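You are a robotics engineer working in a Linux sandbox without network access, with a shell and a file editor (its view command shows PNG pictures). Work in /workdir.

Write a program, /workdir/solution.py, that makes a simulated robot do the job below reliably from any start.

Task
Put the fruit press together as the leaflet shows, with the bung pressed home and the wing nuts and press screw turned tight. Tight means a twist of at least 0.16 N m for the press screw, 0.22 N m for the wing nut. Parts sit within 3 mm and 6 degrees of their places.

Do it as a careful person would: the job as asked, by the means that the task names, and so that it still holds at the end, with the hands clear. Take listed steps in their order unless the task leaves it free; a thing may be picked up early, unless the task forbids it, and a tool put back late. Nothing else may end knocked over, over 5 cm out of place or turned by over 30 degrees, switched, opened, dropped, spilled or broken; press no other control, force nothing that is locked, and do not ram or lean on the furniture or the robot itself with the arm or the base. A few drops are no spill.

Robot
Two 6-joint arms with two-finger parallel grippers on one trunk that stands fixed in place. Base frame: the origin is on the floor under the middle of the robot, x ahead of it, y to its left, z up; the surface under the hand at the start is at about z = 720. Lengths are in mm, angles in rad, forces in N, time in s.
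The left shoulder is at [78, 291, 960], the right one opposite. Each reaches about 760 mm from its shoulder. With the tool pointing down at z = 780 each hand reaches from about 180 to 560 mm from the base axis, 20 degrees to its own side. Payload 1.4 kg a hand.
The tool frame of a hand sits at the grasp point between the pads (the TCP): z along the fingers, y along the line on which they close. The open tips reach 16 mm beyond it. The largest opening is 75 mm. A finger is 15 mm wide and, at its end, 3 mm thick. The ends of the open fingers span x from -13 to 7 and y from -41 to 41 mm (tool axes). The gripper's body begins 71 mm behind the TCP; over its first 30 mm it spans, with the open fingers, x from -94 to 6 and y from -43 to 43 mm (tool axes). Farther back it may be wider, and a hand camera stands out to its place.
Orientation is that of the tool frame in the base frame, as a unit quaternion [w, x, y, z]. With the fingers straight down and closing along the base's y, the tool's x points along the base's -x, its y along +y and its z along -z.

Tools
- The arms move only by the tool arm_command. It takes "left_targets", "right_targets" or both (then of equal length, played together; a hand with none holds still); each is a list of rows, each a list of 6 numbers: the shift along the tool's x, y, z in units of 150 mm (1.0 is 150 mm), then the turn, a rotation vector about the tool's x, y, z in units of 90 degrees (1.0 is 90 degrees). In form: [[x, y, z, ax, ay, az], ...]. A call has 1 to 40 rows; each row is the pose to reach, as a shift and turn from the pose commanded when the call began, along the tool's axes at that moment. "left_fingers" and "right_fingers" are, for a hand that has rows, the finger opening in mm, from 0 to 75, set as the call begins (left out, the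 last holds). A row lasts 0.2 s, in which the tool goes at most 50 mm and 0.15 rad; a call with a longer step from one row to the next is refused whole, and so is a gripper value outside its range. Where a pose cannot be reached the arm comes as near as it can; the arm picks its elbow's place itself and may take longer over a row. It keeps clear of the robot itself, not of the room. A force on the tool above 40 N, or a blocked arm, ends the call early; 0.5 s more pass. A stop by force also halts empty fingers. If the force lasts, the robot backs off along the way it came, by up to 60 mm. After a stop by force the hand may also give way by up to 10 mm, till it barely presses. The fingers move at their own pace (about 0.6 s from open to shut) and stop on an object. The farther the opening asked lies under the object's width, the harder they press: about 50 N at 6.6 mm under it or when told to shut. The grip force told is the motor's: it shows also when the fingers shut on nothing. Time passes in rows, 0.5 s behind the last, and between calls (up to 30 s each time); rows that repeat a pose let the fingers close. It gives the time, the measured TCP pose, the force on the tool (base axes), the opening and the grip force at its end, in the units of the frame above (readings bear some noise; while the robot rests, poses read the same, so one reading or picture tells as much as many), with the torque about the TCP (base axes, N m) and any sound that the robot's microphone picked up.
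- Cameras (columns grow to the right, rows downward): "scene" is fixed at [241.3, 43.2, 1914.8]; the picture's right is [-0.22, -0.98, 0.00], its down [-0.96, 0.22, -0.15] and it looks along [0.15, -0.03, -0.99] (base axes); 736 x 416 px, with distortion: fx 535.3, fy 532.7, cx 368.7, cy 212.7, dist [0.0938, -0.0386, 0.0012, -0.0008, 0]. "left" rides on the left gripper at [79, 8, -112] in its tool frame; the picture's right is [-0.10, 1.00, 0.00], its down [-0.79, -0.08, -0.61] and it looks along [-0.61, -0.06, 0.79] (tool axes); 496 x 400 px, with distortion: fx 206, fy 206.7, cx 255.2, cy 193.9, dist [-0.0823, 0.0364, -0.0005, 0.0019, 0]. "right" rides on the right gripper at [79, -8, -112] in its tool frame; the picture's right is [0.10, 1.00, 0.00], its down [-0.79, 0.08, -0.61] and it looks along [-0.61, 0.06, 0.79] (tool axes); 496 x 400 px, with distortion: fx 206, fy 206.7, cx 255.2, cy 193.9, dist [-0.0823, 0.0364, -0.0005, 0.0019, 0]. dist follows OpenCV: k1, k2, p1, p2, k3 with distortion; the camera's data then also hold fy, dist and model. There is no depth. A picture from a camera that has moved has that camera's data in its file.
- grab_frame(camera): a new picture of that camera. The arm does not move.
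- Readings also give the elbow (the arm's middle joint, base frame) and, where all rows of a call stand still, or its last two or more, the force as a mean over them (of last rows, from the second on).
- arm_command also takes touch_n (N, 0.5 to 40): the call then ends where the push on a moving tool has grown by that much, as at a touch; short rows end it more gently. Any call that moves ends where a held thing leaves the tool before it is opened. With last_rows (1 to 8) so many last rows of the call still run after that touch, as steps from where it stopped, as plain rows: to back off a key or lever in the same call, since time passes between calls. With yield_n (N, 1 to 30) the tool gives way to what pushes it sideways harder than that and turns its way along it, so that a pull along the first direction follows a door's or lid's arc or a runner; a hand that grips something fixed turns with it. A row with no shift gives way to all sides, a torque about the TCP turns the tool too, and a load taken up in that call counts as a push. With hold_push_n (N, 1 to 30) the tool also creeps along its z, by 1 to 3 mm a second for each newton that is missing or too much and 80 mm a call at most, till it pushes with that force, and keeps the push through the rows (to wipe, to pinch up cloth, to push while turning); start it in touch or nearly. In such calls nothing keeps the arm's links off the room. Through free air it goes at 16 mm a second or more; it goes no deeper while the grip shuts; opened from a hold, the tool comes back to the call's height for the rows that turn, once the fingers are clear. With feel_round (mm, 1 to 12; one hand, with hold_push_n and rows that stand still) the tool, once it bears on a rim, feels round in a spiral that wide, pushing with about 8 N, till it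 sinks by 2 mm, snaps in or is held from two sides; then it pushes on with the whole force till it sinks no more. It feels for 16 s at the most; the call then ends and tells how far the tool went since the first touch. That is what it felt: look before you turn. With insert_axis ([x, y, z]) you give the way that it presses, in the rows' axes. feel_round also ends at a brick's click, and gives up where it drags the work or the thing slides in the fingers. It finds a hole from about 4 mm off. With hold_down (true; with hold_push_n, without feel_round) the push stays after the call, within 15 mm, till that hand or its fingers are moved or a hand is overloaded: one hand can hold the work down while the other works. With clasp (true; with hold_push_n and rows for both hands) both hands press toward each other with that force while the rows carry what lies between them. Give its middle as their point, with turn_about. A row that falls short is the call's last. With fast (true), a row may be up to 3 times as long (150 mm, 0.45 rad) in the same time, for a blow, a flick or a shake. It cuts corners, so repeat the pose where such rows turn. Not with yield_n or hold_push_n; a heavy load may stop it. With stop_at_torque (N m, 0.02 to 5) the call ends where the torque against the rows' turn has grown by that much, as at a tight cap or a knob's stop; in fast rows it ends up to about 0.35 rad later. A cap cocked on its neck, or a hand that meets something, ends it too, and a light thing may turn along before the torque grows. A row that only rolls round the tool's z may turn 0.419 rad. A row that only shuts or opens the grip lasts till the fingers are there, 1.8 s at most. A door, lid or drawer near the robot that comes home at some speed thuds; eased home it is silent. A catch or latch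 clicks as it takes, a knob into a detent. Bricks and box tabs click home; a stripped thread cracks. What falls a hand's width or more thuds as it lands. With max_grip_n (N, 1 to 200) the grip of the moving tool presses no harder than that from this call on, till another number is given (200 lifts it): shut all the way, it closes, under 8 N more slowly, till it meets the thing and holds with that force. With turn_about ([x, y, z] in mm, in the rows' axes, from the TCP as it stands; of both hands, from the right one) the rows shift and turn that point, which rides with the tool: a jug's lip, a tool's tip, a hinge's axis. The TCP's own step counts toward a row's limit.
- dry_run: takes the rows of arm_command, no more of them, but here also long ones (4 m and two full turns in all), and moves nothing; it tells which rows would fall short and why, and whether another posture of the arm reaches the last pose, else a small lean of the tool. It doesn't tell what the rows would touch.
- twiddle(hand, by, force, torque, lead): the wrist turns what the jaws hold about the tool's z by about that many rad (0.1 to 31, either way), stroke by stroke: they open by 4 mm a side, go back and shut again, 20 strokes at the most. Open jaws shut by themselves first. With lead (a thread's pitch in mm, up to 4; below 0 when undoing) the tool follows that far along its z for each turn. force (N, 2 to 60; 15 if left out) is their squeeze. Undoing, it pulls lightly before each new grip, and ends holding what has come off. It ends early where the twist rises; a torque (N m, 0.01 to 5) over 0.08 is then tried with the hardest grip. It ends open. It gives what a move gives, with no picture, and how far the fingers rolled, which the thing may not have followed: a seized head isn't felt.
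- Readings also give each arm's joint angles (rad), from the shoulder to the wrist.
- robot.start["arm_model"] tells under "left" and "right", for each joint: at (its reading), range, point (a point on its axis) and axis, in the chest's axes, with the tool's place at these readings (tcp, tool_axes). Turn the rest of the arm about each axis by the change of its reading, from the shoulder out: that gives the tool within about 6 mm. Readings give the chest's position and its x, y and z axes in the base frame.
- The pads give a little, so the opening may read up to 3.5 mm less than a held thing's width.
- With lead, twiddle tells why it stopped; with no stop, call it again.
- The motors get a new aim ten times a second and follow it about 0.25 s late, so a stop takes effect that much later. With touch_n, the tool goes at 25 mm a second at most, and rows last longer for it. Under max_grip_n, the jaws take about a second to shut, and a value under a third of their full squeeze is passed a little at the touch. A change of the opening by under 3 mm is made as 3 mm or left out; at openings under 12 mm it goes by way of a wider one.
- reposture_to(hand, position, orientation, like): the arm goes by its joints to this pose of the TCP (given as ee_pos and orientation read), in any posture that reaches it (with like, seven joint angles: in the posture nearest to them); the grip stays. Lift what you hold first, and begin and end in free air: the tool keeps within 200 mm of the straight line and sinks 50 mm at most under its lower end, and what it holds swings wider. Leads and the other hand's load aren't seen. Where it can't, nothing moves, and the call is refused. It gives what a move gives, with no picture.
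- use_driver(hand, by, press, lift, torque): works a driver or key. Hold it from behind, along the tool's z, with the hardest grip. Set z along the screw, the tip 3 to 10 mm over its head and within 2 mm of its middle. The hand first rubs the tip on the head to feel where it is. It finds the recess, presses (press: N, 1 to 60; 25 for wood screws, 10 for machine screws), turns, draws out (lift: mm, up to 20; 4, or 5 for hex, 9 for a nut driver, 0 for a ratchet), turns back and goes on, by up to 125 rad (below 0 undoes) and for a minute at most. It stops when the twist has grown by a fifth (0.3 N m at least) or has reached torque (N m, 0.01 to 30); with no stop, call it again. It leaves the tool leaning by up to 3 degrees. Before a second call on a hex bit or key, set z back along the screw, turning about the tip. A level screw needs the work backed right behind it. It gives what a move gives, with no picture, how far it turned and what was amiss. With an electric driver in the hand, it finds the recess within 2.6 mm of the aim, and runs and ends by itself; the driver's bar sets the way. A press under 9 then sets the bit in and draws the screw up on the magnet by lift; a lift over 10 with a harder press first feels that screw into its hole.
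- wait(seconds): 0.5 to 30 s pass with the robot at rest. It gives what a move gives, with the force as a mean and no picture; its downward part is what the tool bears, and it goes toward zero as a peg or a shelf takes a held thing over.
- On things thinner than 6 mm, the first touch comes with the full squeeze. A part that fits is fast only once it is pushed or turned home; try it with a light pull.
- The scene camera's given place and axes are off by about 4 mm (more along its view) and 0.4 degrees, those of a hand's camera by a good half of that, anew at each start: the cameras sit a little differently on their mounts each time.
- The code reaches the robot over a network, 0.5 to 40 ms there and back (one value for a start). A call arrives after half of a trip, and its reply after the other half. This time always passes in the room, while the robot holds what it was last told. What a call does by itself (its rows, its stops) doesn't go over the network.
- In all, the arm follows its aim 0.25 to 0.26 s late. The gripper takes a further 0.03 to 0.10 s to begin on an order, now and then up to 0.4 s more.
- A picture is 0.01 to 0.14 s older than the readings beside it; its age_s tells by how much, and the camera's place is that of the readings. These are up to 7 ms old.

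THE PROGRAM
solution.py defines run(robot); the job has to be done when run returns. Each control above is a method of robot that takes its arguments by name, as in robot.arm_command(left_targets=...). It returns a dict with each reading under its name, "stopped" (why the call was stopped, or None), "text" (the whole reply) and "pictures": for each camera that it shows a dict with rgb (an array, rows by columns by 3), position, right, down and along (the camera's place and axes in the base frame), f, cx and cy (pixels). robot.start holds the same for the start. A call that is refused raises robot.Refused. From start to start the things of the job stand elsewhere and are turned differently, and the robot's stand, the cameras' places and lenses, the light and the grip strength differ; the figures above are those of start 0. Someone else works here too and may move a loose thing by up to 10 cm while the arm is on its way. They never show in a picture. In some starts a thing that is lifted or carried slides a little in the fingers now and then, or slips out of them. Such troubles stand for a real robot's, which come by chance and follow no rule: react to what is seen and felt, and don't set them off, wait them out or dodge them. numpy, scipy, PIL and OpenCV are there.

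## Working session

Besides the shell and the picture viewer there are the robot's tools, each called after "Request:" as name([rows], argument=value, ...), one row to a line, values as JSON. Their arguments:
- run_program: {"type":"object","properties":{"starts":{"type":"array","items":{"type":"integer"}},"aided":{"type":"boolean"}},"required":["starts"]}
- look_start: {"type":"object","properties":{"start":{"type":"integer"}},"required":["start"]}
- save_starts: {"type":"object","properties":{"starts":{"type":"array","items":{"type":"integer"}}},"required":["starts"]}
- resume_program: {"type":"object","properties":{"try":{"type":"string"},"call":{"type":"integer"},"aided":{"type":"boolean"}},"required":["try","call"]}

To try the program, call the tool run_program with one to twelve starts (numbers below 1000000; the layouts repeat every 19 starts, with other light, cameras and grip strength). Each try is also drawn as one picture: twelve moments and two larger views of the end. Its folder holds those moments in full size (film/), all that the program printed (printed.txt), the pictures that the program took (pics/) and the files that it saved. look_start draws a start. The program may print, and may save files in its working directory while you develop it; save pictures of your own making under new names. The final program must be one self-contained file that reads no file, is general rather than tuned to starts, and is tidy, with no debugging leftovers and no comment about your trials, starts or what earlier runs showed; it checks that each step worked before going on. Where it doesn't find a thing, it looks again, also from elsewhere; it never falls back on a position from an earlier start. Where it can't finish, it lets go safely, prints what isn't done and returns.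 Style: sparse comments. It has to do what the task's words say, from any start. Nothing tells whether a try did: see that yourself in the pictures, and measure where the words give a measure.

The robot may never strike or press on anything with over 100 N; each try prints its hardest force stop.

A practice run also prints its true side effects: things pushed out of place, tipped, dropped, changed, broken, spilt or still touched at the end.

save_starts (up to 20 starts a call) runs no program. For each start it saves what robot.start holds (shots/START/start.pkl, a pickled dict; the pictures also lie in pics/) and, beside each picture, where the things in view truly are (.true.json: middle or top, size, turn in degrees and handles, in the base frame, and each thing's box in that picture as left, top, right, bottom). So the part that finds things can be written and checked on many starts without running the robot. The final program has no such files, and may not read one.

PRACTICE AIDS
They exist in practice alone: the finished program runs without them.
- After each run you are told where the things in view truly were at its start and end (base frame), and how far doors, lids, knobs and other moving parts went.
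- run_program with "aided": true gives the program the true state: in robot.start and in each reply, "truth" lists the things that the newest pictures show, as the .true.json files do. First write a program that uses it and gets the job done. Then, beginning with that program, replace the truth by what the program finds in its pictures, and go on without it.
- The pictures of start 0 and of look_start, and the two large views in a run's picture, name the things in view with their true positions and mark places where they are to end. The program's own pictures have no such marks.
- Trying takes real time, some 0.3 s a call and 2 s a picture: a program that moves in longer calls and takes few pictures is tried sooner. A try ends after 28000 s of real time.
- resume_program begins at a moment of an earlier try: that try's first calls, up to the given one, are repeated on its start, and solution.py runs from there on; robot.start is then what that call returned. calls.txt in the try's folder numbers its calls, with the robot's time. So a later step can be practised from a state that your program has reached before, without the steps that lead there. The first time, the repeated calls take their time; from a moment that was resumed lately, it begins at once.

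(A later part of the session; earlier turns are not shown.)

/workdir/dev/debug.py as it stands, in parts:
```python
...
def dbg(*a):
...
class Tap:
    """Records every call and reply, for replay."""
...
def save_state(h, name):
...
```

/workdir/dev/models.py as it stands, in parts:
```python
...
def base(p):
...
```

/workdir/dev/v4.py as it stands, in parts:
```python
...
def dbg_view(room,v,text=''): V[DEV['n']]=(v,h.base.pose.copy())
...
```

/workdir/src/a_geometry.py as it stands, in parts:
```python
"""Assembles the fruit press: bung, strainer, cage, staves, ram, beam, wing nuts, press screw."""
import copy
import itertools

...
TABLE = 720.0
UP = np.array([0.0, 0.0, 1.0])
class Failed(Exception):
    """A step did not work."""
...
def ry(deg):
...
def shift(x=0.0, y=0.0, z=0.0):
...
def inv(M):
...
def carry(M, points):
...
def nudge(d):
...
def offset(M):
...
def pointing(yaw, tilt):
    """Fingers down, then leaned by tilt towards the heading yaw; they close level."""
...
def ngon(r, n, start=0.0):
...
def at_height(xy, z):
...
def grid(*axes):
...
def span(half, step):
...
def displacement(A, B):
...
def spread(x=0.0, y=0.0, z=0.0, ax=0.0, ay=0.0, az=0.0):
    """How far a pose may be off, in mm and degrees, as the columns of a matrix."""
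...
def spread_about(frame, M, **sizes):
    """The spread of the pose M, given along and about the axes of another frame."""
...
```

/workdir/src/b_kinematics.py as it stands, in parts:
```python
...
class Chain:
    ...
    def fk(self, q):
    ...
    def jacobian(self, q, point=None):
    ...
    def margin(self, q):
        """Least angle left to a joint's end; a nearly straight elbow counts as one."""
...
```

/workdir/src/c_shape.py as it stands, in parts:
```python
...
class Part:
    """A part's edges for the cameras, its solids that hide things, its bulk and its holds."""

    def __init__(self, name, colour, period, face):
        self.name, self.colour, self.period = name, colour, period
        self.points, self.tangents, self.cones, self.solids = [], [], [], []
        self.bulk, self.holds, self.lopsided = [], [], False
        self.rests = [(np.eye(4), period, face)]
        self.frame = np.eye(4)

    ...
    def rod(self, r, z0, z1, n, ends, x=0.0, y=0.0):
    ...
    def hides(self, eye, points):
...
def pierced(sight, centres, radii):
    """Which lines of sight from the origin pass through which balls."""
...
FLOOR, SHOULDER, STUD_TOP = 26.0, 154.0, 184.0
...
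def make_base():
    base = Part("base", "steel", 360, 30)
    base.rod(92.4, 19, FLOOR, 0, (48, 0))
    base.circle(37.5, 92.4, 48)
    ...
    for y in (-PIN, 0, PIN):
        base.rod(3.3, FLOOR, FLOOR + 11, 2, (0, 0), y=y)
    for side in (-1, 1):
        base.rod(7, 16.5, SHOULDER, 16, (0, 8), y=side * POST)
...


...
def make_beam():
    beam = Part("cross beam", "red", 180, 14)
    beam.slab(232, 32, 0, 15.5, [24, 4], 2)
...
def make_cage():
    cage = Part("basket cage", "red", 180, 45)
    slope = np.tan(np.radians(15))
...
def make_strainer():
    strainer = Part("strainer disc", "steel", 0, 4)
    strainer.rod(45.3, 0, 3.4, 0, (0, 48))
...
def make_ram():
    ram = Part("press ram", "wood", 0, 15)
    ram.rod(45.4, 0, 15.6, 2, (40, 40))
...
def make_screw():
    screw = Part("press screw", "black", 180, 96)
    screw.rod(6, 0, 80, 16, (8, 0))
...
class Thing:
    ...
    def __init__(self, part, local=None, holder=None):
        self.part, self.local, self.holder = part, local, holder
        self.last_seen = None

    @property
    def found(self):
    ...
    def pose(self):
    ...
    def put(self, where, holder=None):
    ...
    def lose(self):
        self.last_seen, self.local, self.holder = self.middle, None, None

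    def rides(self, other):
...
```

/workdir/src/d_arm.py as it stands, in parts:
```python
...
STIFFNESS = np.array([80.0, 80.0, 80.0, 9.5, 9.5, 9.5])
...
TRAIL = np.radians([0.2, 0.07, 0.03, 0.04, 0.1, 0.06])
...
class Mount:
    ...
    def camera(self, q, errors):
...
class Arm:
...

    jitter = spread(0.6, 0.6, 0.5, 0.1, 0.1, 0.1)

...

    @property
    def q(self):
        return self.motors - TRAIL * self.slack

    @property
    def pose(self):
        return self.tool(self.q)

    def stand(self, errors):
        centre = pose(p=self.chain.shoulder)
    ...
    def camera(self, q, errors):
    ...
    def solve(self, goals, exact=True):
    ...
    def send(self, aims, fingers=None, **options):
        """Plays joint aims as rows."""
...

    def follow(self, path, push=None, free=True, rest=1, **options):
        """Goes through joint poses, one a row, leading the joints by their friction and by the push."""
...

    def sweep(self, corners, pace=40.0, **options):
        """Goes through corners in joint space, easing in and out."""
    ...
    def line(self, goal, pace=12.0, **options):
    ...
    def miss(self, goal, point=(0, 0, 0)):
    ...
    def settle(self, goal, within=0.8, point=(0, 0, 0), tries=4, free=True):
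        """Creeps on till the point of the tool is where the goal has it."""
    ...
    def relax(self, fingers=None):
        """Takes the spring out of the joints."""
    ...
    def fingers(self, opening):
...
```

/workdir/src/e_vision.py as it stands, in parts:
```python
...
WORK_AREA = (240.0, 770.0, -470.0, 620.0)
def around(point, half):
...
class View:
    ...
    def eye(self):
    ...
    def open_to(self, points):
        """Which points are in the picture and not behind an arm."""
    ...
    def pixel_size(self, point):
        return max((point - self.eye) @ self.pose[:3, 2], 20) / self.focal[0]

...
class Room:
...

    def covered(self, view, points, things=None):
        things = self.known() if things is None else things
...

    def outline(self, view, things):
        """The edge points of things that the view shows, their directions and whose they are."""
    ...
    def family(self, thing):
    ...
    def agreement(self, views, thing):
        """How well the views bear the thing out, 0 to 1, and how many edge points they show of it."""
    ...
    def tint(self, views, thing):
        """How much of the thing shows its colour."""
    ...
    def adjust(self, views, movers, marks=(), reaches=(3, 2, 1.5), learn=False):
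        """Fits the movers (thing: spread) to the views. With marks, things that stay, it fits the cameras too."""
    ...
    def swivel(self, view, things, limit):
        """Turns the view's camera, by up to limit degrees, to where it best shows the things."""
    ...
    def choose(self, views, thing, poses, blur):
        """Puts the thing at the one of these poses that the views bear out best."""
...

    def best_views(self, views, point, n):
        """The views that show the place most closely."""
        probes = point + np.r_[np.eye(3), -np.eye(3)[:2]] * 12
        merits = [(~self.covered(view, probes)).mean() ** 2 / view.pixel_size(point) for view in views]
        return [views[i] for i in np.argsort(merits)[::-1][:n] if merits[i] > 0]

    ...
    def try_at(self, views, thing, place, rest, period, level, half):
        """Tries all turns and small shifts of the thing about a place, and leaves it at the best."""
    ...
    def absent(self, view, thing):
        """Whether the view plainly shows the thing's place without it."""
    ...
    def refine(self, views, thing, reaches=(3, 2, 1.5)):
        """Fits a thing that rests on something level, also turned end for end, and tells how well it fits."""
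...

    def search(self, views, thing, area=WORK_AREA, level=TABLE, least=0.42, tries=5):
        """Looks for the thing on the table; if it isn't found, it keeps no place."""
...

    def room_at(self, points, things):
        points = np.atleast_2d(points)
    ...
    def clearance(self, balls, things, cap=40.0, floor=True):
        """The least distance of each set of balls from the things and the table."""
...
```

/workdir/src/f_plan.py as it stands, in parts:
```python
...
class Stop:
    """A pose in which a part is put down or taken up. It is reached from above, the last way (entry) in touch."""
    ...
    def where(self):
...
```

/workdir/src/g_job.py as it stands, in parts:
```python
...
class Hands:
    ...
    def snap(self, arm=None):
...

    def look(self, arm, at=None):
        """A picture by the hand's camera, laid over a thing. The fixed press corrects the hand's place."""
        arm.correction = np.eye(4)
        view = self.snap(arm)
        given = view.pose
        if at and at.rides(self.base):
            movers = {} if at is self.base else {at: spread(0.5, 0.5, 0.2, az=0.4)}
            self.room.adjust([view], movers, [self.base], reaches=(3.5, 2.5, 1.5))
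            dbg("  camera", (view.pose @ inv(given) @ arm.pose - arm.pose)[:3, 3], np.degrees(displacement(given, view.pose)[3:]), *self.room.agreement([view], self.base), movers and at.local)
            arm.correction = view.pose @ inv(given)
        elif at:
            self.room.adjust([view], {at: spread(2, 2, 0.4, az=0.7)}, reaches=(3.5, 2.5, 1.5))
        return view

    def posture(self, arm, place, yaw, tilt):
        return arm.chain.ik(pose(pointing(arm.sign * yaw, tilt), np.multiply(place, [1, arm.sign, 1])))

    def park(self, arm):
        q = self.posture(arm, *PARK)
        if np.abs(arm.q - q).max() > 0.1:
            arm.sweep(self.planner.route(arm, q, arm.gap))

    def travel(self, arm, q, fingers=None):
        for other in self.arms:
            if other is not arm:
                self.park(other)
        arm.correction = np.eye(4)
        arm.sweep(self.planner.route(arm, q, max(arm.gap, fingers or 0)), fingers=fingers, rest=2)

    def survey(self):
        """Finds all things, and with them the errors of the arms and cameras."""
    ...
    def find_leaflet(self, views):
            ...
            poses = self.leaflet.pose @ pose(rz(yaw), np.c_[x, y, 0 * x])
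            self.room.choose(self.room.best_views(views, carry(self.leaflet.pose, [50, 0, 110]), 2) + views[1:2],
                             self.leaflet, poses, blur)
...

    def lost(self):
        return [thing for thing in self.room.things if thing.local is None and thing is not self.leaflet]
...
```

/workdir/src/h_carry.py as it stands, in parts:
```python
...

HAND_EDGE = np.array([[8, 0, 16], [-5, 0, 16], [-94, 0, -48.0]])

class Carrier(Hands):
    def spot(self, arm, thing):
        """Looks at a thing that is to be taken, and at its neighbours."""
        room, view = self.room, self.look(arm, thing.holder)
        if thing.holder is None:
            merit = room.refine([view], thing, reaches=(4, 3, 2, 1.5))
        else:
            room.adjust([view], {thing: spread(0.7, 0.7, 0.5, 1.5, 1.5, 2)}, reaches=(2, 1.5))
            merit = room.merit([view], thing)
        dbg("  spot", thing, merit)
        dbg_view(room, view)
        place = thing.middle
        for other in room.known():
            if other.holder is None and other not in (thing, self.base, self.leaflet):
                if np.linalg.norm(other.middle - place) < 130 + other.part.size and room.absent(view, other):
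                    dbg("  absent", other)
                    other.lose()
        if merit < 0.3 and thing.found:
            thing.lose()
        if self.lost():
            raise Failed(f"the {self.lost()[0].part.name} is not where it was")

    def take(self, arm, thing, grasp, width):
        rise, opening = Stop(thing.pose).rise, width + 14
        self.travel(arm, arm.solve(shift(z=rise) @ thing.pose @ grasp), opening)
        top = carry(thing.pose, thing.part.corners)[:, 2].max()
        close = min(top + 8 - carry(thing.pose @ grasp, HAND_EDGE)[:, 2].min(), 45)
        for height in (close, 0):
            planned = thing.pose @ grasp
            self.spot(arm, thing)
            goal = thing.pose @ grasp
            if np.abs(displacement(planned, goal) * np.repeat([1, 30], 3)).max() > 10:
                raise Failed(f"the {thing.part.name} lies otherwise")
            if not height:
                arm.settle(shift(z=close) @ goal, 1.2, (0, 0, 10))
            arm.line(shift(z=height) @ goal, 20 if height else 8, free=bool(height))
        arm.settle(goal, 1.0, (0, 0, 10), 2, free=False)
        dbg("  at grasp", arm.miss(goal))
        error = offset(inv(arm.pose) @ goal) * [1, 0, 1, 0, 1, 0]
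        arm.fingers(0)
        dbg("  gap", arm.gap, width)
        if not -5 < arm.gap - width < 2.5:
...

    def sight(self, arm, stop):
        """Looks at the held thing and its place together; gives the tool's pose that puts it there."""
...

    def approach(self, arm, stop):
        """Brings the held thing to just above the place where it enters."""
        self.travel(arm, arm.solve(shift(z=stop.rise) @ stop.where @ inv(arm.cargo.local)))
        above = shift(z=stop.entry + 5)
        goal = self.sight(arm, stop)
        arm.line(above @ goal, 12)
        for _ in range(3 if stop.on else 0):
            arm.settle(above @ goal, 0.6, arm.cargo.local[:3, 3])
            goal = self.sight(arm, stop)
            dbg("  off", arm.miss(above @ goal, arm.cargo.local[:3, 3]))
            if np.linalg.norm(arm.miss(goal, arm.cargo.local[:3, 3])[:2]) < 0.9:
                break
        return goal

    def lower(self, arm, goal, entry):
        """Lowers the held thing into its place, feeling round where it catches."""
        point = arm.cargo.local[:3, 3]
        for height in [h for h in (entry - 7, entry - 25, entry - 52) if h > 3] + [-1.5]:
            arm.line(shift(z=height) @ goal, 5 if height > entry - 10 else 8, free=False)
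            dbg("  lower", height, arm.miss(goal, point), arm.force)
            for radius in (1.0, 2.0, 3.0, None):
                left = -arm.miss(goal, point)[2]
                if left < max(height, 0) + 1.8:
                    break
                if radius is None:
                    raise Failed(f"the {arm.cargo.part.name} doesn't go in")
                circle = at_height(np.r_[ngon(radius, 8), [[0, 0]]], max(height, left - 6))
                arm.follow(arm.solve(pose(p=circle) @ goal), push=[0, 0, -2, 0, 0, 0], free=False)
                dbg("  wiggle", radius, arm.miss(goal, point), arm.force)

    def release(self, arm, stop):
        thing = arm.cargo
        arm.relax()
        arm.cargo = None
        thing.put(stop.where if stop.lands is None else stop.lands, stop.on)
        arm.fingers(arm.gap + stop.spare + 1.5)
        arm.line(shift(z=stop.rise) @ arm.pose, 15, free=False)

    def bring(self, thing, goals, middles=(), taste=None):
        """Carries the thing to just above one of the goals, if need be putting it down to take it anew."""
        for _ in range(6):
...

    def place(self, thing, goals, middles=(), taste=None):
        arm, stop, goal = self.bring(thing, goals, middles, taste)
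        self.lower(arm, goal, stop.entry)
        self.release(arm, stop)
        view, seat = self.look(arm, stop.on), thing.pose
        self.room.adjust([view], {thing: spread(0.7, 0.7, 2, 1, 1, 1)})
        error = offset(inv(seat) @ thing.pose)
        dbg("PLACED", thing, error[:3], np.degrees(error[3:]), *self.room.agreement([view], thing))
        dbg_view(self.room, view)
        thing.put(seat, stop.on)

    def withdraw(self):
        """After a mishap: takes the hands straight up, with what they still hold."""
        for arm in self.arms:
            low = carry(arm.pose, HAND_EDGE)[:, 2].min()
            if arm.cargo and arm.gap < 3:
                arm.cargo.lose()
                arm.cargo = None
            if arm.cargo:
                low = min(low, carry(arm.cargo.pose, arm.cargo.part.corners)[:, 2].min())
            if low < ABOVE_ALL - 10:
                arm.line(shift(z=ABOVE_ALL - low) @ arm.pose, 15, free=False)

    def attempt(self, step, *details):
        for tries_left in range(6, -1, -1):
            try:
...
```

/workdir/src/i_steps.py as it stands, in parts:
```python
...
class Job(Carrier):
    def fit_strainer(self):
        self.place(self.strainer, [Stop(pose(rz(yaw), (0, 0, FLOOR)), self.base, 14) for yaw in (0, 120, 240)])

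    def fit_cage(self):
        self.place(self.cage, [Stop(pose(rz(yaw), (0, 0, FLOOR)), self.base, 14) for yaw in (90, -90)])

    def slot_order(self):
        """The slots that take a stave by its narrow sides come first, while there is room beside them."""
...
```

```bash
cd /workdir; python3 - <<'E'
import re
def sub(f,a,b,n=1):
    s=open('src/'+f).read(); assert s.count(a)>=1,(f,a); open('src/'+f,'w').write(s.replace(a,b,n))
sub('c_shape.py','''    def __init__(self, name, colour, period, face):
        self.name, self.colour, self.period = name, colour, period
''','''    def __init__(self, name, colour, period, face, weight=0.0):
        self.name, self.colour, self.period, self.weight = name, colour, period, weight
''')
sub('c_shape.py','''        base.rod(3.3, FLOOR, FLOOR + 11, 2, (0, 0), y=y)
''','''        base.rod(3.1, FLOOR, FLOOR + 17, 3, (0, 0), y=y)
''')
sub('c_shape.py','Part("basket cage", "red", 180, 45)','Part("basket cage", "red", 180, 45, 2.3)')
sub('c_shape.py','Part("strainer disc", "steel", 0, 4)','Part("strainer disc", "steel", 0, 4, 0.8)')
sub('c_shape.py','Part("press ram", "wood", 0, 15)','Part("press ram", "wood", 0, 15, 1.0)')
sub('c_shape.py','Part("cross beam", "red", 180, 14)','Part("cross beam", "red", 180, 14, 2.0)')
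sub('c_shape.py','Part("press screw", "black", 180, 96)','Part("press screw", "black", 180, 96, 1.0)')
sub('c_shape.py','''        self.last_seen = None
''','''        self.last_seen = self.last_place = None
''')
sub('c_shape.py','''        self.last_seen, self.local, self.holder = self.middle, None, None
''','''        self.last_seen, self.last_place = self.middle, (self.local, self.holder)
        self.local = self.holder = None
''')
s=open('src/d_arm.py').read()
a=s.index('    def follow('); b=s.index('    def sweep(')
s=s[:a]+'''    def strain(self, path, point, force, torque=(0, 0, 0)):
        """By how much the joints' aims must lead for a point of the tool to bear on something."""
        levers = self.chain.jacobian(path, carry(self.chain.fk(path), [point])[:, 0])
        return np.r_[np.multiply(force, 1e-3), torque] @ levers / STIFFNESS

    def follow(self, path, push=None, free=True, rest=1, **options):
        """Goes through joint poses, one a row, leading the joints by their friction, the load and the push."""
        path = np.array(list(path) + [path[-1]] * rest)
        before, aims = self.motors, []
        for q, last in zip(path, [self.q, *path]):
            self.way = np.clip(self.way + (q - last) / 0.001, -1, 1)
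            aims.append(q + self.sag + self.way * (self.friction + TRAIL))
        if self.cargo:
            aims += self.strain(path, carry(self.cargo.local, self.cargo.part.middle), self.cargo.part.weight * UP)
        if push:
            aims += self.strain(path, *push)
        recent = np.r_[[self.q], path][-rest - 6:]
        travelled = np.abs(recent[-1] - recent[0]) > 0.015
        self.send(aims, **options)
        self.slack = np.where(travelled, self.way, np.clip(self.slack + (self.motors - before) / TRAIL, -1, 1))
        dbg_weigh(self, path, travelled, free)
        if free:
            short = np.clip(path[-1] - self.q, -0.015, 0.015) * (np.abs(self.way) > 0.99)
            self.sag = np.clip(self.sag + 0.35 * short, -0.02, 0.02)
            self.friction += 0.06 * travelled * self.way * short

'''+s[b:]
s=s.replace("jitter = spread(0.6, 0.6, 0.5, 0.1, 0.1, 0.1)","jitter = spread(0.8, 0.8, 0.8, 0.12, 0.12, 0.12)")
open('src/d_arm.py','w').write(s)

sub('e_vision.py','''    def best_views(self, views, point, n):
        """The views that show the place most closely."""
        probes = point + np.r_[np.eye(3), -np.eye(3)[:2]] * 12
        merits = [(~self.covered(view, probes)).mean() ** 2 / view.pixel_size(point) for view in views]
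''','''    def best_views(self, views, point, size, n=3):
        """The views that show the place most closely."""
        probes = point + np.r_[at_height(ngon(0.6 * size, 6), 0), [12 * UP]]
        merits = [(~self.covered(view, probes)).mean() ** 2 / view.pixel_size(point) for view in views]
''')
sub('e_vision.py','''        return max((point - self.eye) @ self.pose[:3, 2], 20) / self.focal[0]''','''        return np.linalg.norm(point - self.eye) / self.focal[0]''')
s=open('src/e_vision.py').read()
a=s.index('    def search('); b=s.index('    def room_at(')
s=s[:a]+'''    def search(self, views, thing, area=WORK_AREA, level=TABLE, least=0.42, shun=()):
        """Looks for the thing, unless it is borne out best where it is. If it isn't found, it keeps no place."""
        best, known = (least, None), thing.pose if thing.found else None
        thing.local = thing.holder = None
        taken = self.known()
        hints = [hint for hint in self.hints(views, thing, area, level)
                 if self.room_at(np.r_[hint[0], level + 5], taken) > 0
                 and all(np.linalg.norm(hint[0] - place[:2]) > 15 for place in shun)]
        for hint in [None] * (known is not None) + hints[:5]:
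            thing.local = None
            near = self.best_views(views, np.r_[hint[0] if hint else known[:2, 3], level + 15], thing.part.size)
            if not near:
                continue
            if hint:
                self.try_at(near, thing, *hint, level, 6 + thing.part.size / 8)
            else:
                thing.put(known)
            merit = self.refine(near, thing)
            dbg("  try", thing, merit)
            if merit > best[0] and self.room_at(carry(thing.pose, thing.part.spots), taken) > -1.5:
                best = merit, thing.pose
            if best[0] > 0.62:
                break
        thing.local = best[1]
        return thing.found

'''+s[b:]
open('src/e_vision.py','w').write(s)
sub('g_job.py','carry(self.leaflet.pose, [50, 0, 110]), 2)','carry(self.leaflet.pose, [50, 0, 110]), 20, 2)')

s=open('src/g_job.py').read()
a=s.index('    def look('); b=s.index('    def posture(')
s=s[:a]+'''    def look(self, arm, at=None):
        """A picture by the hand's camera. Laid over the press and the thing, it corrects the hand's place."""
        room, earlier = self.room, arm.correction
        arm.correction = np.eye(4)
        view = self.snap(arm)
        if at is None:
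            return view
        given, place, results = view.pose, at.local, []
        loose = spread(0.5, 0.5, 0.2, az=0.4) if at.rides(self.base) else spread(2, 2, 0.2, az=150 / at.part.size)
        movers = {} if at is self.base else {at: loose}
        shown = [self.base] + [thing for mover in movers for thing in room.family(mover)]
        for coarse in (False, True):
            view.pose, at.local = earlier @ given, place
            if coarse and at.rides(self.base):
                room.swivel(view, shown, 1.5)
            elif coarse:
                room.choose([view], at, pose(p=grid(span(5, 1), span(5, 1), span(2, 1))) @ at.pose, 1.0)
                height = at.pose[2, 3] - (place if at.holder is None else at.holder.pose @ place)[2, 3]
                view.pose = shift(z=-height) @ view.pose
                at.put(shift(z=-height) @ at.pose, at.holder)
            room.adjust([view], movers, [self.base], reaches=(3.5, 2.5, 1.5))
            results.append((sum(np.prod(room.agreement([view], thing)) for thing in shown), view.pose, at.local))
        _, view.pose, at.local = max(results, key=lambda result: result[0])
        arm.correction = view.pose @ inv(given)
        dbg("  camera", (view.pose @ inv(given) @ arm.pose - arm.pose)[:3, 3], np.degrees(displacement(given, view.pose)[3:]), results[0][0], results[1][0], movers and at)
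        return view

'''+s[b:]
a=s.index('    def lost(')
s=s[:a]+'''    def vantage(self, point, view, distances=(170, 220, 280), apart_from=None):
        """Takes a hand to where its camera sees the point well. Of the view it uses the lens alone."""
        options, view = [], copy.copy(view)
        probes = point + np.r_[at_height(ngon(14, 5), 3), [8 * UP]]
        yaw, tilt, distance = grid(np.arange(-120, 121, 20), np.arange(-25, 46, 10), distances).T
        for arm in self.arms:
            tools = pose(pointing(yaw, tilt), point) @ pose(p=-arm.lens[:3, 3] - np.outer(distance, [-0.25, 0, 0.97]))
            stack = arm.solve(tools, exact=False)
            cost = distance / 60 + np.abs(tilt + 10) / 30 + 0.2 * np.abs(stack - arm.q).sum(1)
            usable = arm.chain.margin(stack) > 0.15
            options += [(price, arm, q) for price, q in zip(cost[usable], stack[usable])]
        for _, arm, q in sorted(options, key=lambda option: option[0]):
            view.pose, view.balls = arm.camera(q, arm.errors), np.zeros((0, 4))
            if apart_from is not None and np.linalg.norm(view.eye - apart_from) < 80:
                continue
            things = [thing for thing in self.room.known() if np.linalg.norm(thing.middle - point) > 5]
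            if self.planner.clearance(arm, q, arm.gap) > 20 and not self.room.covered(view, probes, things).any():
                self.travel(arm, q)
                return arm
        return None

    def lost(self):
        return [thing for thing in self.room.things if thing.local is None and thing is not self.leaflet]

    def find(self):
        """Looks for the things without a place, from one side after another."""
        refuted = []
        for view in self.lookouts() if self.lost() else ():
            for thing in self.lost():
                if self.discover(view, thing, refuted) and not self.confirm(view, thing):
                    refuted.append(thing.middle)
                    thing.local = thing.holder = None
                dbg("FIND", thing)
            dbg_view(self.room, view)
            if not self.lost():
                return
        if self.lost():
            raise Failed(f"the {self.lost()[0].part.name} was not found")

    def discover(self, view, thing, refuted):
        room, areas = self.room, [(WORK_AREA, TABLE, 0.45)]
        if thing.last_seen is not None:
            local, holder = thing.last_place
            if isinstance(holder, Thing) and holder.found:
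                thing.local, thing.holder = local, holder
                if room.merit([view], thing) > 0.45 and not any(np.allclose(thing.middle, place, atol=5) for place in refuted):
                    return True
                thing.local = thing.holder = None
            areas.insert(0, (around(thing.last_seen, 140), TABLE, 0.36))
            if thing.part.size < 55 and self.base.found:
                areas.append((around(self.base.middle, 85), TABLE + FLOOR, 0.45))
        return any(room.search([view], thing, *area, refuted) for area in areas)

    def confirm(self, view, thing):
        """Takes a second, closer look at a thing that was found."""
        distances = np.array([140, 190, 250]) + thing.part.size
        arm = self.vantage(thing.middle, self.sample, distances, view.eye)
        if arm is None:
            return True
        view = self.look(arm, thing.holder)
        if thing.holder is None:
            self.room.search([view], thing, around(thing.middle, 30 + thing.part.size / 2), thing.last_level, 0.0)
        dbg_view(self.room, view)
        return self.room.merit([view], thing) > 0.33

    def lookouts(self):
        """Pictures from where the hands are, from above, and then of what is still unseen of the table."""
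        x0, x1, y0, y1 = WORK_AREA
        cells = at_height(grid(np.arange(x0 + 40, x1, 20), np.arange(y0 + 60, y1, 20)), TABLE + FLOOR + 4)
        wanted = np.ones(len(cells))
        for thing in self.lost():
            if thing.last_seen is not None:
                wanted += 30 * np.exp(-(np.linalg.norm((cells - thing.last_seen)[:, :2], axis=1) / 130) ** 4)
        near = np.linalg.norm(cells[:, None] - cells, axis=2) < 70
        for arm in self.arms:
            yield self.look(arm)
        yield self.snap()
        for _ in range(14):
            centre = np.argmax(wanted * (near @ wanted))
            wanted[centre] = 0
            arm = self.vantage(cells[centre], self.sample, (230, 290, 350))
            if arm:
                view = self.look(arm)
                wanted[(np.linalg.norm(cells - view.eye, axis=1) < 380) & ~self.room.covered(view, cells)] *= 0.15
                yield view
'''
open('src/g_job.py','w').write(s)
E
```

```text
(no output)
```

```bash
cd /workdir; python3 - <<'E'
def sub(f,a,b,n=1):
    s=open('src/'+f).read(); assert s.count(a)>=1,(f,a); open('src/'+f,'w').write(s.replace(a,b,n))
def swap(f,start,end,new):
    s=open('src/'+f).read(); a=s.index(start); b=s.index(end,a+1) if end else len(s); open('src/'+f,'w').write(s[:a]+new+s[b:])
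swap('e_vision.py','    def covered(','    def outline(','''    def hidden(self, eye, points, things):
        hidden = np.zeros(len(points), bool)
        if things:
            poses = np.array([thing.pose for thing in things])
            middles = carry(poses, [[thing.part.middle] for thing in things])[:, 0]
            near = pierced(points - eye, middles - eye, np.array([thing.part.size for thing in things]))
            for thing, M, rays in zip(things, inv(poses), near.T):
                rays = rays & ~hidden
                if rays.any():
                    hidden[rays] = thing.part.hides(carry(M, eye), carry(M, points[rays]))
        return hidden

    def covered(self, view, points, things=None):
        covered = ~view.open_to(points)
        covered[~covered] = self.hidden(view.eye, points[~covered], self.known() if things is None else things)
        return covered

''')
swap('g_job.py','    def vantage(','    def lookouts(','''    def vantage(self, point, distances, apart_from=None):
        """Takes a hand to where its camera sees the point well, and returns that arm."""
        options, probes = [], point + np.r_[at_height(ngon(14, 5), 3), [8 * UP]]
        things = [thing for thing in self.room.known() if np.linalg.norm(thing.middle - point) > 5]
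        yaw, tilt, distance = grid(np.arange(-120, 121, 20), np.arange(-25, 46, 10), distances).T
        for arm in self.arms:
            tools = pose(pointing(yaw, tilt), point) @ pose(p=-arm.lens[:3, 3] - np.outer(distance, [-0.25, 0, 0.97]))
            stack = arm.solve(tools, exact=False)
            cost = distance / 60 + np.abs(tilt + 10) / 30 + 0.2 * np.abs(stack - arm.q).sum(1)
            usable = arm.chain.margin(stack) > 0.15
            options += [(price, arm, q) for price, q in zip(cost[usable], stack[usable])]
        for _, arm, q in sorted(options, key=lambda option: option[0]):
            eye = arm.camera(q, arm.errors)[:3, 3]
            fresh = apart_from is None or np.linalg.norm(eye - apart_from) > 80
            if fresh and self.planner.clearance(arm, q, arm.gap) > 20 and not self.room.hidden(eye, probes, things).any():
                self.travel(arm, q)
                return arm
        return None

    def lost(self):
        return [thing for thing in self.room.things if thing.local is None and thing is not self.leaflet]

    def find(self):
        """Looks for the things without a place, from one side after another."""
        refuted = []
        for view in self.lookouts() if self.lost() else ():
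            for thing in self.lost():
                if self.discover(view, thing, refuted):
                    place = thing.middle
                    dbg("FIND?", thing)
                    if not self.confirm(view, thing):
                        refuted.append(place)
                        thing.local = thing.holder = None
                dbg("FIND", thing)
            dbg_view(self.room, view)
            if not self.lost():
                return
        if self.lost():
            raise Failed(f"the {self.lost()[0].part.name} was not found")

    def discover(self, view, thing, refuted):
        room, areas = self.room, [(WORK_AREA, TABLE, 0.45)]
        if thing.last_seen is not None:
            local, holder = thing.last_place
            if isinstance(holder, Thing) and holder.found:
                thing.local, thing.holder = local, holder
                doubted = any(np.linalg.norm(thing.middle - place) < 5 for place in refuted)
                if not doubted and room.merit([view], thing) > 0.45:
                    return True
            thing.local = thing.holder = None
            areas.insert(0, (around(thing.last_seen, 140), TABLE, 0.36))
            if thing.part.size < 55:
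                areas.append((around(self.base.middle, 85), TABLE + FLOOR, 0.45))
        return any(room.search([view], thing, *area, refuted) for area in areas)

    def confirm(self, view, thing):
        """Takes a second, closer look at a thing that was found."""
        arm = self.vantage(thing.middle, np.array([140, 190, 250]) + thing.part.size, view.eye)
        if arm is None:
            return True
        view = self.look(arm, thing.holder)
        dbg_view(self.room, view)
        if thing.holder:
            return self.room.merit([view], thing) > 0.33
        level = TABLE + FLOOR * (carry(thing.pose, thing.part.corners)[:, 2].min() > TABLE + FLOOR / 2)
        return self.room.search([view], thing, around(thing.middle, 30 + thing.part.size / 2), level, 0.33)

''')
sub('g_job.py','self.vantage(cells[centre], self.sample, (230, 290, 350))','self.vantage(cells[centre], (230, 290, 350))')
sub('a_geometry.py','import copy\n','')

swap('h_carry.py','    def spot(','    def sight(','''    def spot(self, arm, thing):
        """Looks at a thing that is to be taken, and at its neighbours."""
        room, root = self.room, thing.holder or thing
        view = self.look(arm, root)
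        if thing.holder:
            room.adjust([view], {thing: spread(0.7, 0.7, 0.5, 1.5, 1.5, 2)}, reaches=(2, 1.5))
        elif thing.part.lopsided:
            room.refine([view], thing)
        fit, count = room.agreement([view], thing)
        dbg("  spot", thing, fit, count, room.tint([view], thing))
        dbg_view(room, view)
        place = thing.middle
        for other in room.known():
            if other.holder is None and other not in (self.base, self.leaflet):
                if np.linalg.norm(other.middle - place) < 130 + other.part.size and room.absent(view, other):
                    dbg("  absent", other)
                    other.lose()
        if thing.found and count > 20 and fit < 0.25:
            thing.lose()
        if self.lost():
            raise Failed(f"the {self.lost()[0].part.name} is not where it was")

    def take(self, arm, thing, grasp, width):
        rise, opening = Stop(thing.pose).rise, width + 14
        self.travel(arm, arm.solve(shift(z=rise) @ thing.pose @ grasp), opening)
        top = carry(thing.pose, thing.part.corners)[:, 2].max()
        close = min(top + 8 - carry(thing.pose @ grasp, HAND_EDGE)[:, 2].min(), 45)
        for height in (close, 0):
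            planned = thing.pose @ grasp
            self.spot(arm, thing)
            goal = thing.pose @ grasp
            if np.abs(displacement(planned, goal) * np.repeat([1, 30], 3)).max() > 10:
                raise Failed(f"the {thing.part.name} lies otherwise")
            if not height:
                arm.settle(shift(z=close) @ goal, 1.2, (0, 0, 10))
            arm.line(shift(z=height) @ goal, 20 if height else 8, free=bool(height))
        arm.settle(goal, 1.0, (0, 0, 10), 2, free=False)
        dbg("  at grasp", arm.miss(goal))
        error = offset(inv(arm.pose) @ goal) * [1, 0, 1, 0, 1, 0]
        arm.relax(0)
        dbg("  gap", arm.gap, width)
        if not -5 < arm.gap - width < 2.5:
            arm.fingers(opening)
            raise Failed(f"the {thing.part.name} was missed")
        thing.holder, thing.local, arm.cargo = arm, nudge(error) @ inv(grasp), thing
        arm.line(shift(z=rise) @ arm.pose, 15, free=False)

    def inspect(self, arm, view):
        """Fits the held thing to the view. It may have slid in the fingers."""
        room, thing = self.room, arm.cargo
        before, results = thing.local, []
        x, z, roll = grid(span(9, 1.5), span(9, 1.5), span(24, 2)).T
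        for slides in (None, pose(ry(roll), np.c_[x, 0 * x, z])):
            thing.local = before
            if slides is not None:
                room.choose([view], thing, arm.pose @ slides @ before, 1.0)
            room.adjust([view], {thing: spread_about(arm.pose, thing.pose, x=1.2, y=1, z=1.2, ax=1, ay=4, az=1)})
            results.append((*room.agreement([view], thing), thing.local))
        fit, count, thing.local = results[int(results[1][0] > 1.15 * results[0][0] + 0.03)]
        dbg("  in hand", offset(thing.local @ inv(before)) * np.repeat([1, 57.3], 3), results[0][0], results[1][0], count)
        dbg_view(room, view)

''')
swap('h_carry.py','    def approach(','    def release(','''    def approach(self, arm, stop):
        """Brings the held thing to just above the place where it enters."""
        self.travel(arm, arm.solve(shift(z=stop.rise) @ stop.where @ inv(arm.cargo.local)))
        above = shift(z=stop.entry + HOVER)
        goal = self.sight(arm, stop)
        arm.line(above @ goal, 12)
        for _ in range(3 if stop.on else 0):
            goal = self.sight(arm, stop)
            dbg("  off", arm.miss(above @ goal, arm.foot))
            near = np.linalg.norm(arm.miss(goal, arm.foot)[:2]) < 4
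            arm.settle(above @ goal, 0.7, arm.foot)
            if near:
                break
        dbg("  settled", arm.miss(above @ goal, arm.foot))
        return goal

    def wiggle(self, arm, goal, radius, push=2.0):
        """Takes the foot of the held thing round a circle, bearing down lightly."""
        turns = np.linspace(0, 2 * np.pi, 9)[:-1]
        circle = radius * np.c_[np.cos(turns), np.sin(turns), 0 * turns]
        arm.follow(arm.solve(pose(p=np.r_[circle, 0.6 * circle, [[0, 0, 0]]]) @ goal), (arm.foot, -push * UP), False)

    def lower(self, arm, goal, entry):
        """Lowers the held thing into its place, feeling round where it catches."""
        radii, drift = [1.2, 2, 2, 3, 3, 4, 2.5, 1.5], np.zeros(3)
        left = -arm.miss(goal, arm.foot)[2]
        while left > 2.5:
            height = max(left - (HOVER + 6 if left > entry else 22), -2)
            arm.line(pose(p=drift + height * UP) @ goal, 5 if left > entry else 8, free=False)
            left = -arm.miss(goal, arm.foot)[2]
            dbg("  lower", height, arm.miss(goal, arm.foot), arm.force)
            caught = left
            while left > max(height, 0) + 3.2 and left > caught - 4:
                if not radii:
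                    raise Failed(f"the {arm.cargo.part.name} doesn't go in")
                if left > entry - 4:
                    drift[:2] = np.clip(drift + 0.6 * arm.miss(goal, arm.foot), -6, 6)[:2]
                self.wiggle(arm, pose(p=drift + max(left - 4, -2) * UP) @ goal, radii.pop(0))
                left = -arm.miss(goal, arm.foot)[2]
                dbg("  wiggle", arm.miss(goal, arm.foot), arm.force)
            if height < 0 and left < 3.2:
                return
            drift[:] = 0

''')
swap('h_carry.py','    def place(','    def withdraw(','''    def place(self, thing, goals, middles=(), taste=None):
        arm, stop, goal = self.bring(thing, goals, middles, taste)
        self.lower(arm, goal, stop.entry)
        self.release(arm, stop)
        self.check(self.look(arm, stop.on), thing, stop.entry)

    def check(self, view, thing, entry):
        """Makes sure that a thing sits in its place and not above it."""
        room, seat, results = self.room, thing.pose, []
        for heights in ([0], np.arange(5, entry + 12, 1.5)):
            room.choose([view], thing, pose(p=np.outer(heights, UP)) @ seat, 1.0)
            room.adjust([view], {thing: spread(0.7, 0.7, 1.5, 1.5, 1.5, 1)})
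            results.append((room.agreement([view], thing)[0], thing.pose))
            dbg("PLACED", thing, offset(inv(seat) @ thing.pose) * np.repeat([1, 57.3], 3), *room.agreement([view], thing))
            thing.put(seat, thing.holder)
        dbg_view(room, view)
        fit, where = results[int(results[1][0] > 1.15 * results[0][0] + 0.03)]
        if fit < 0.25 and room.agreement([view], thing)[1] > 20:
            thing.lose()
            raise Failed(f"the {thing.part.name} is not in its place")
        if where[2, 3] > seat[2, 3] + 4:
            thing.put(where, thing.holder)
            raise Failed(f"the {thing.part.name} is not seated")

''')
sub('h_carry.py','HAND_EDGE = ','HOVER = 6.0\nHAND_EDGE = ')
sub('d_arm.py','''    def stand(self''','''    @property
    def foot(self):
        """The middle of the underside of the held thing, in the tool frame."""
        return self.cargo.local[:3, 3]

    def stand(self''')
sub('i_steps.py','(0, 0, FLOOR)), self.base, 14) for yaw in (0, 120','(0, 0, FLOOR)), self.base, 18) for yaw in (0, 120')
sub('i_steps.py','(0, 0, FLOOR)), self.base, 14) for yaw in (90','(0, 0, FLOOR)), self.base, 20) for yaw in (90')
E
cat >> dev/debug.py <<'E'
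def dbg_weigh(a, path, travelled, free):
    if a.cargo and free and travelled[1:4].all():
        u = a.strain(path, carry(a.cargo.local, a.cargo.part.middle), UP)[-1]; s = (path[-1] - a.q + a.sag) * travelled
        dbg("  weigh", a.cargo.part.name, a.cargo.part.weight + u @ s / (u @ u), "short", np.degrees(path[-1] - a.q), "sag", np.degrees(a.sag))
E
cat > exp/e1.py <<'E'
def run(robot):
    h=Job(Tap(robot)); h.survey(); save_state(h,'survey.pkl')
    try:
        h.attempt(h.fit_strainer); h.attempt(h.fit_cage); dbg('SAVE cage'); save_state(h,'cage.pkl')
        for slot in h.slot_order()[:3]: h.attempt(h.fit_stave,slot)
        h.attempt(h.fit_ram); h.attempt(h.fit_beam); dbg('SAVE beam'); save_state(h,'beam.pkl')
    except Failed as e: print(e)
E
./build.sh e1; cd dev; python3 r1.py 17 2 | tail -4 | cut -c1-600
```

```text
1918 solution.py
25/11 40 SURVEY base[487.5 60.0 720.3 yaw 0.1 slant 0.0] rack[533.0 -195.8 720.2 yaw -0.0 slant 0.0] basket cage[506.4 386.3 719.8 yaw 5.7 slant 0.0] cross beam[275.2 47.6 720.4 yaw 91.9 slant 0.0] press ram[395.3 134.3 719.8 yaw 1.5 slant 0.0] strainer disc[346.5 330.7 720.1 yaw -0.7 slant 0.0] block[382.8 -271.2 719.7 yaw -0.1 slant 0.0] bung[303.2 -311.9 728.9 yaw -66.8 slant 90.0] leaflet[663.8 267.6 720.0 yaw 8.2 slant 0.0] wing nut[440.4 -373.8 728.6 yaw -119.5 slant 90.0] wing nut[419.1 -86.6 728.5 yaw 111.4 slant 90.0] press screw[382.8 -271.2 723.7 yaw 89.9 slant 0.0]
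  left [ 2.48  5.12 -1.28  0.14 -0.71  0.42  0.1   0.07  2.48 -2.14  2.32  0.22 -1.12 -0.65 -0.07 -0.09 -0.09]
  right [ 5.96  1.62 -3.45 -0.21 -1.12 -0.05  0.2   0.13  2.91 -1.18 -6.23 -3.89  0.67  1.1   0.08  0.15  0.15]
time 15.848696947097778
```

Request:
run_program(starts=[2,12])

```text
start 2: the program ran to its end; ended at 590 s after 286 calls; force stops 0; side effects: cider ram is still touched; picture: runs/019_start2/film.png
truly, at the start (base frame, mm): strainer disc middle [354.0, 331.0, 730.0], turned -166.0 degrees; basket cage middle [514.0, 386.0, 756.0], turned -174.0 degrees; stave middle [496.0, -132.0, 773.0], turned 0.0 degrees; stave middle [496.0, -174.0, 773.0], turned 0.0 degrees; stave middle [496.0, -216.0, 773.0], turned 0.0 degrees; stave middle [496.0, -258.0, 773.0], turned 0.0 degrees; stave middle [540.0, -132.0, 773.0], turned 0.0 degrees; stave middle [540.0, -174.0, 773.0], turned 0.0 degrees; stave middle [540.0, -216.0, 773.0], turned 0.0 degrees; stave middle [540.0, -258.0, 773.0], turned 0.0 degrees; stave middle [584.0, -132.0, 773.0], turned 0.0 degrees; stave middle [584.0, -174.0, 773.0], turned 0.0 degrees; stave middle [584.0, -216.0, 773.0], turned 0.0 degrees; stave middle [584.0, -258.0, 773.0], turned 0.0 degrees; press ram middle [403.0, 135.0, 764.0], turned 87.0 degrees; cross beam middle [283.0, 48.0, 733.0], turned -88.0 degrees
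truly, at the end (base frame, mm): strainer disc middle [494.0, 60.0, 756.0], turned 75.0 degrees; basket cage middle [496.0, 60.0, 782.0], turned -90.0 degrees; stave middle [496.0, -132.0, 773.0], turned 0.0 degrees; stave middle [496.0, -174.0, 773.0], turned 0.0 degrees; stave middle [496.0, -216.0, 773.0], turned 0.0 degrees; stave middle [496.0, -258.0, 773.0], turned 0.0 degrees; stave middle [540.0, -132.0, 773.0], turned 0.0 degrees; stave middle [540.0, -174.0, 773.0], turned 0.0 degrees; stave middle [540.0, -216.0, 773.0], turned 0.0 degrees; stave middle [540.0, -258.0, 773.0], turned 0.0 degrees; stave middle [455.0, 20.0, 795.0], turned 45.0 degrees; stave middle [527.0, 86.0, 798.0], turned 44.0 degrees; stave middle [550.0, 74.0, 795.0], turned 15.0 degrees; stave middle [584.0, -258.0, 773.0], turned 0.0 degrees; press ram middle [494.0, 59.0, 890.0], turned 87.0 degrees; cross beam middle [283.0, 48.0, 733.0], turned -88.0 degrees
the press ram doesn't go in

start 12: the program ran to its end; ended at 101 s after 56 calls; force stops 0; side effects: cider cage is still touched; picture: runs/019_start12/film.png
truly, at the start (base frame, mm): strainer disc middle [381.0, 402.0, 730.0], turned -38.0 degrees; basket cage middle [547.0, 223.0, 756.0], turned -113.0 degrees; stave middle [496.0, -182.0, 773.0], turned 0.0 degrees; stave middle [496.0, -224.0, 773.0], turned 0.0 degrees; stave middle [496.0, -266.0, 773.0], turned 0.0 degrees; stave middle [496.0, -308.0, 773.0], turned 0.0 degrees; stave middle [540.0, -182.0, 773.0], turned 0.0 degrees; stave middle [540.0, -224.0, 773.0], turned 0.0 degrees; stave middle [540.0, -266.0, 773.0], turned 0.0 degrees; stave middle [540.0, -308.0, 773.0], turned 0.0 degrees; stave middle [584.0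, -182.0, 773.0], turned 0.0 degrees; stave middle [584.0, -224.0, 773.0], turned 0.0 degrees; stave middle [584.0, -266.0, 773.0], turned 0.0 degrees; stave middle [584.0, -308.0, 773.0], turned 0.0 degrees; press ram middle [371.0, 226.0, 764.0], turned 84.0 degrees; cross beam middle [388.0, 15.0, 733.0], turned -83.0 degrees
truly, at the end (base frame, mm): strainer disc middle [495.0, 11.0, 756.0], turned -37.0 degrees; basket cage middle [547.0, 222.0, 884.0], turned -114.0 degrees; stave middle [496.0, -182.0, 773.0], turned 0.0 degrees; stave middle [496.0, -224.0, 773.0], turned 0.0 degrees; stave middle [496.0, -266.0, 773.0], turned 0.0 degrees; stave middle [496.0, -308.0, 773.0], turned 0.0 degrees; stave middle [540.0, -182.0, 773.0], turned 0.0 degrees; stave middle [540.0, -224.0, 773.0], turned 0.0 degrees; stave middle [540.0, -266.0, 773.0], turned 0.0 degrees; stave middle [540.0, -308.0, 773.0], turned 0.0 degrees; stave middle [584.0, -182.0, 773.0], turned 0.0 degrees; stave middle [584.0, -224.0, 773.0], turned 0.0 degrees; stave middle [584.0, -266.0, 773.0], turned 0.0 degrees; stave middle [584.0, -308.0, 773.0], turned 0.0 degrees; press ram middle [371.0, 226.0, 764.0], turned 84.0 degrees; cross beam middle [388.0, 15.0, 733.0], turned -83.0 degrees
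no free way for the arm
```

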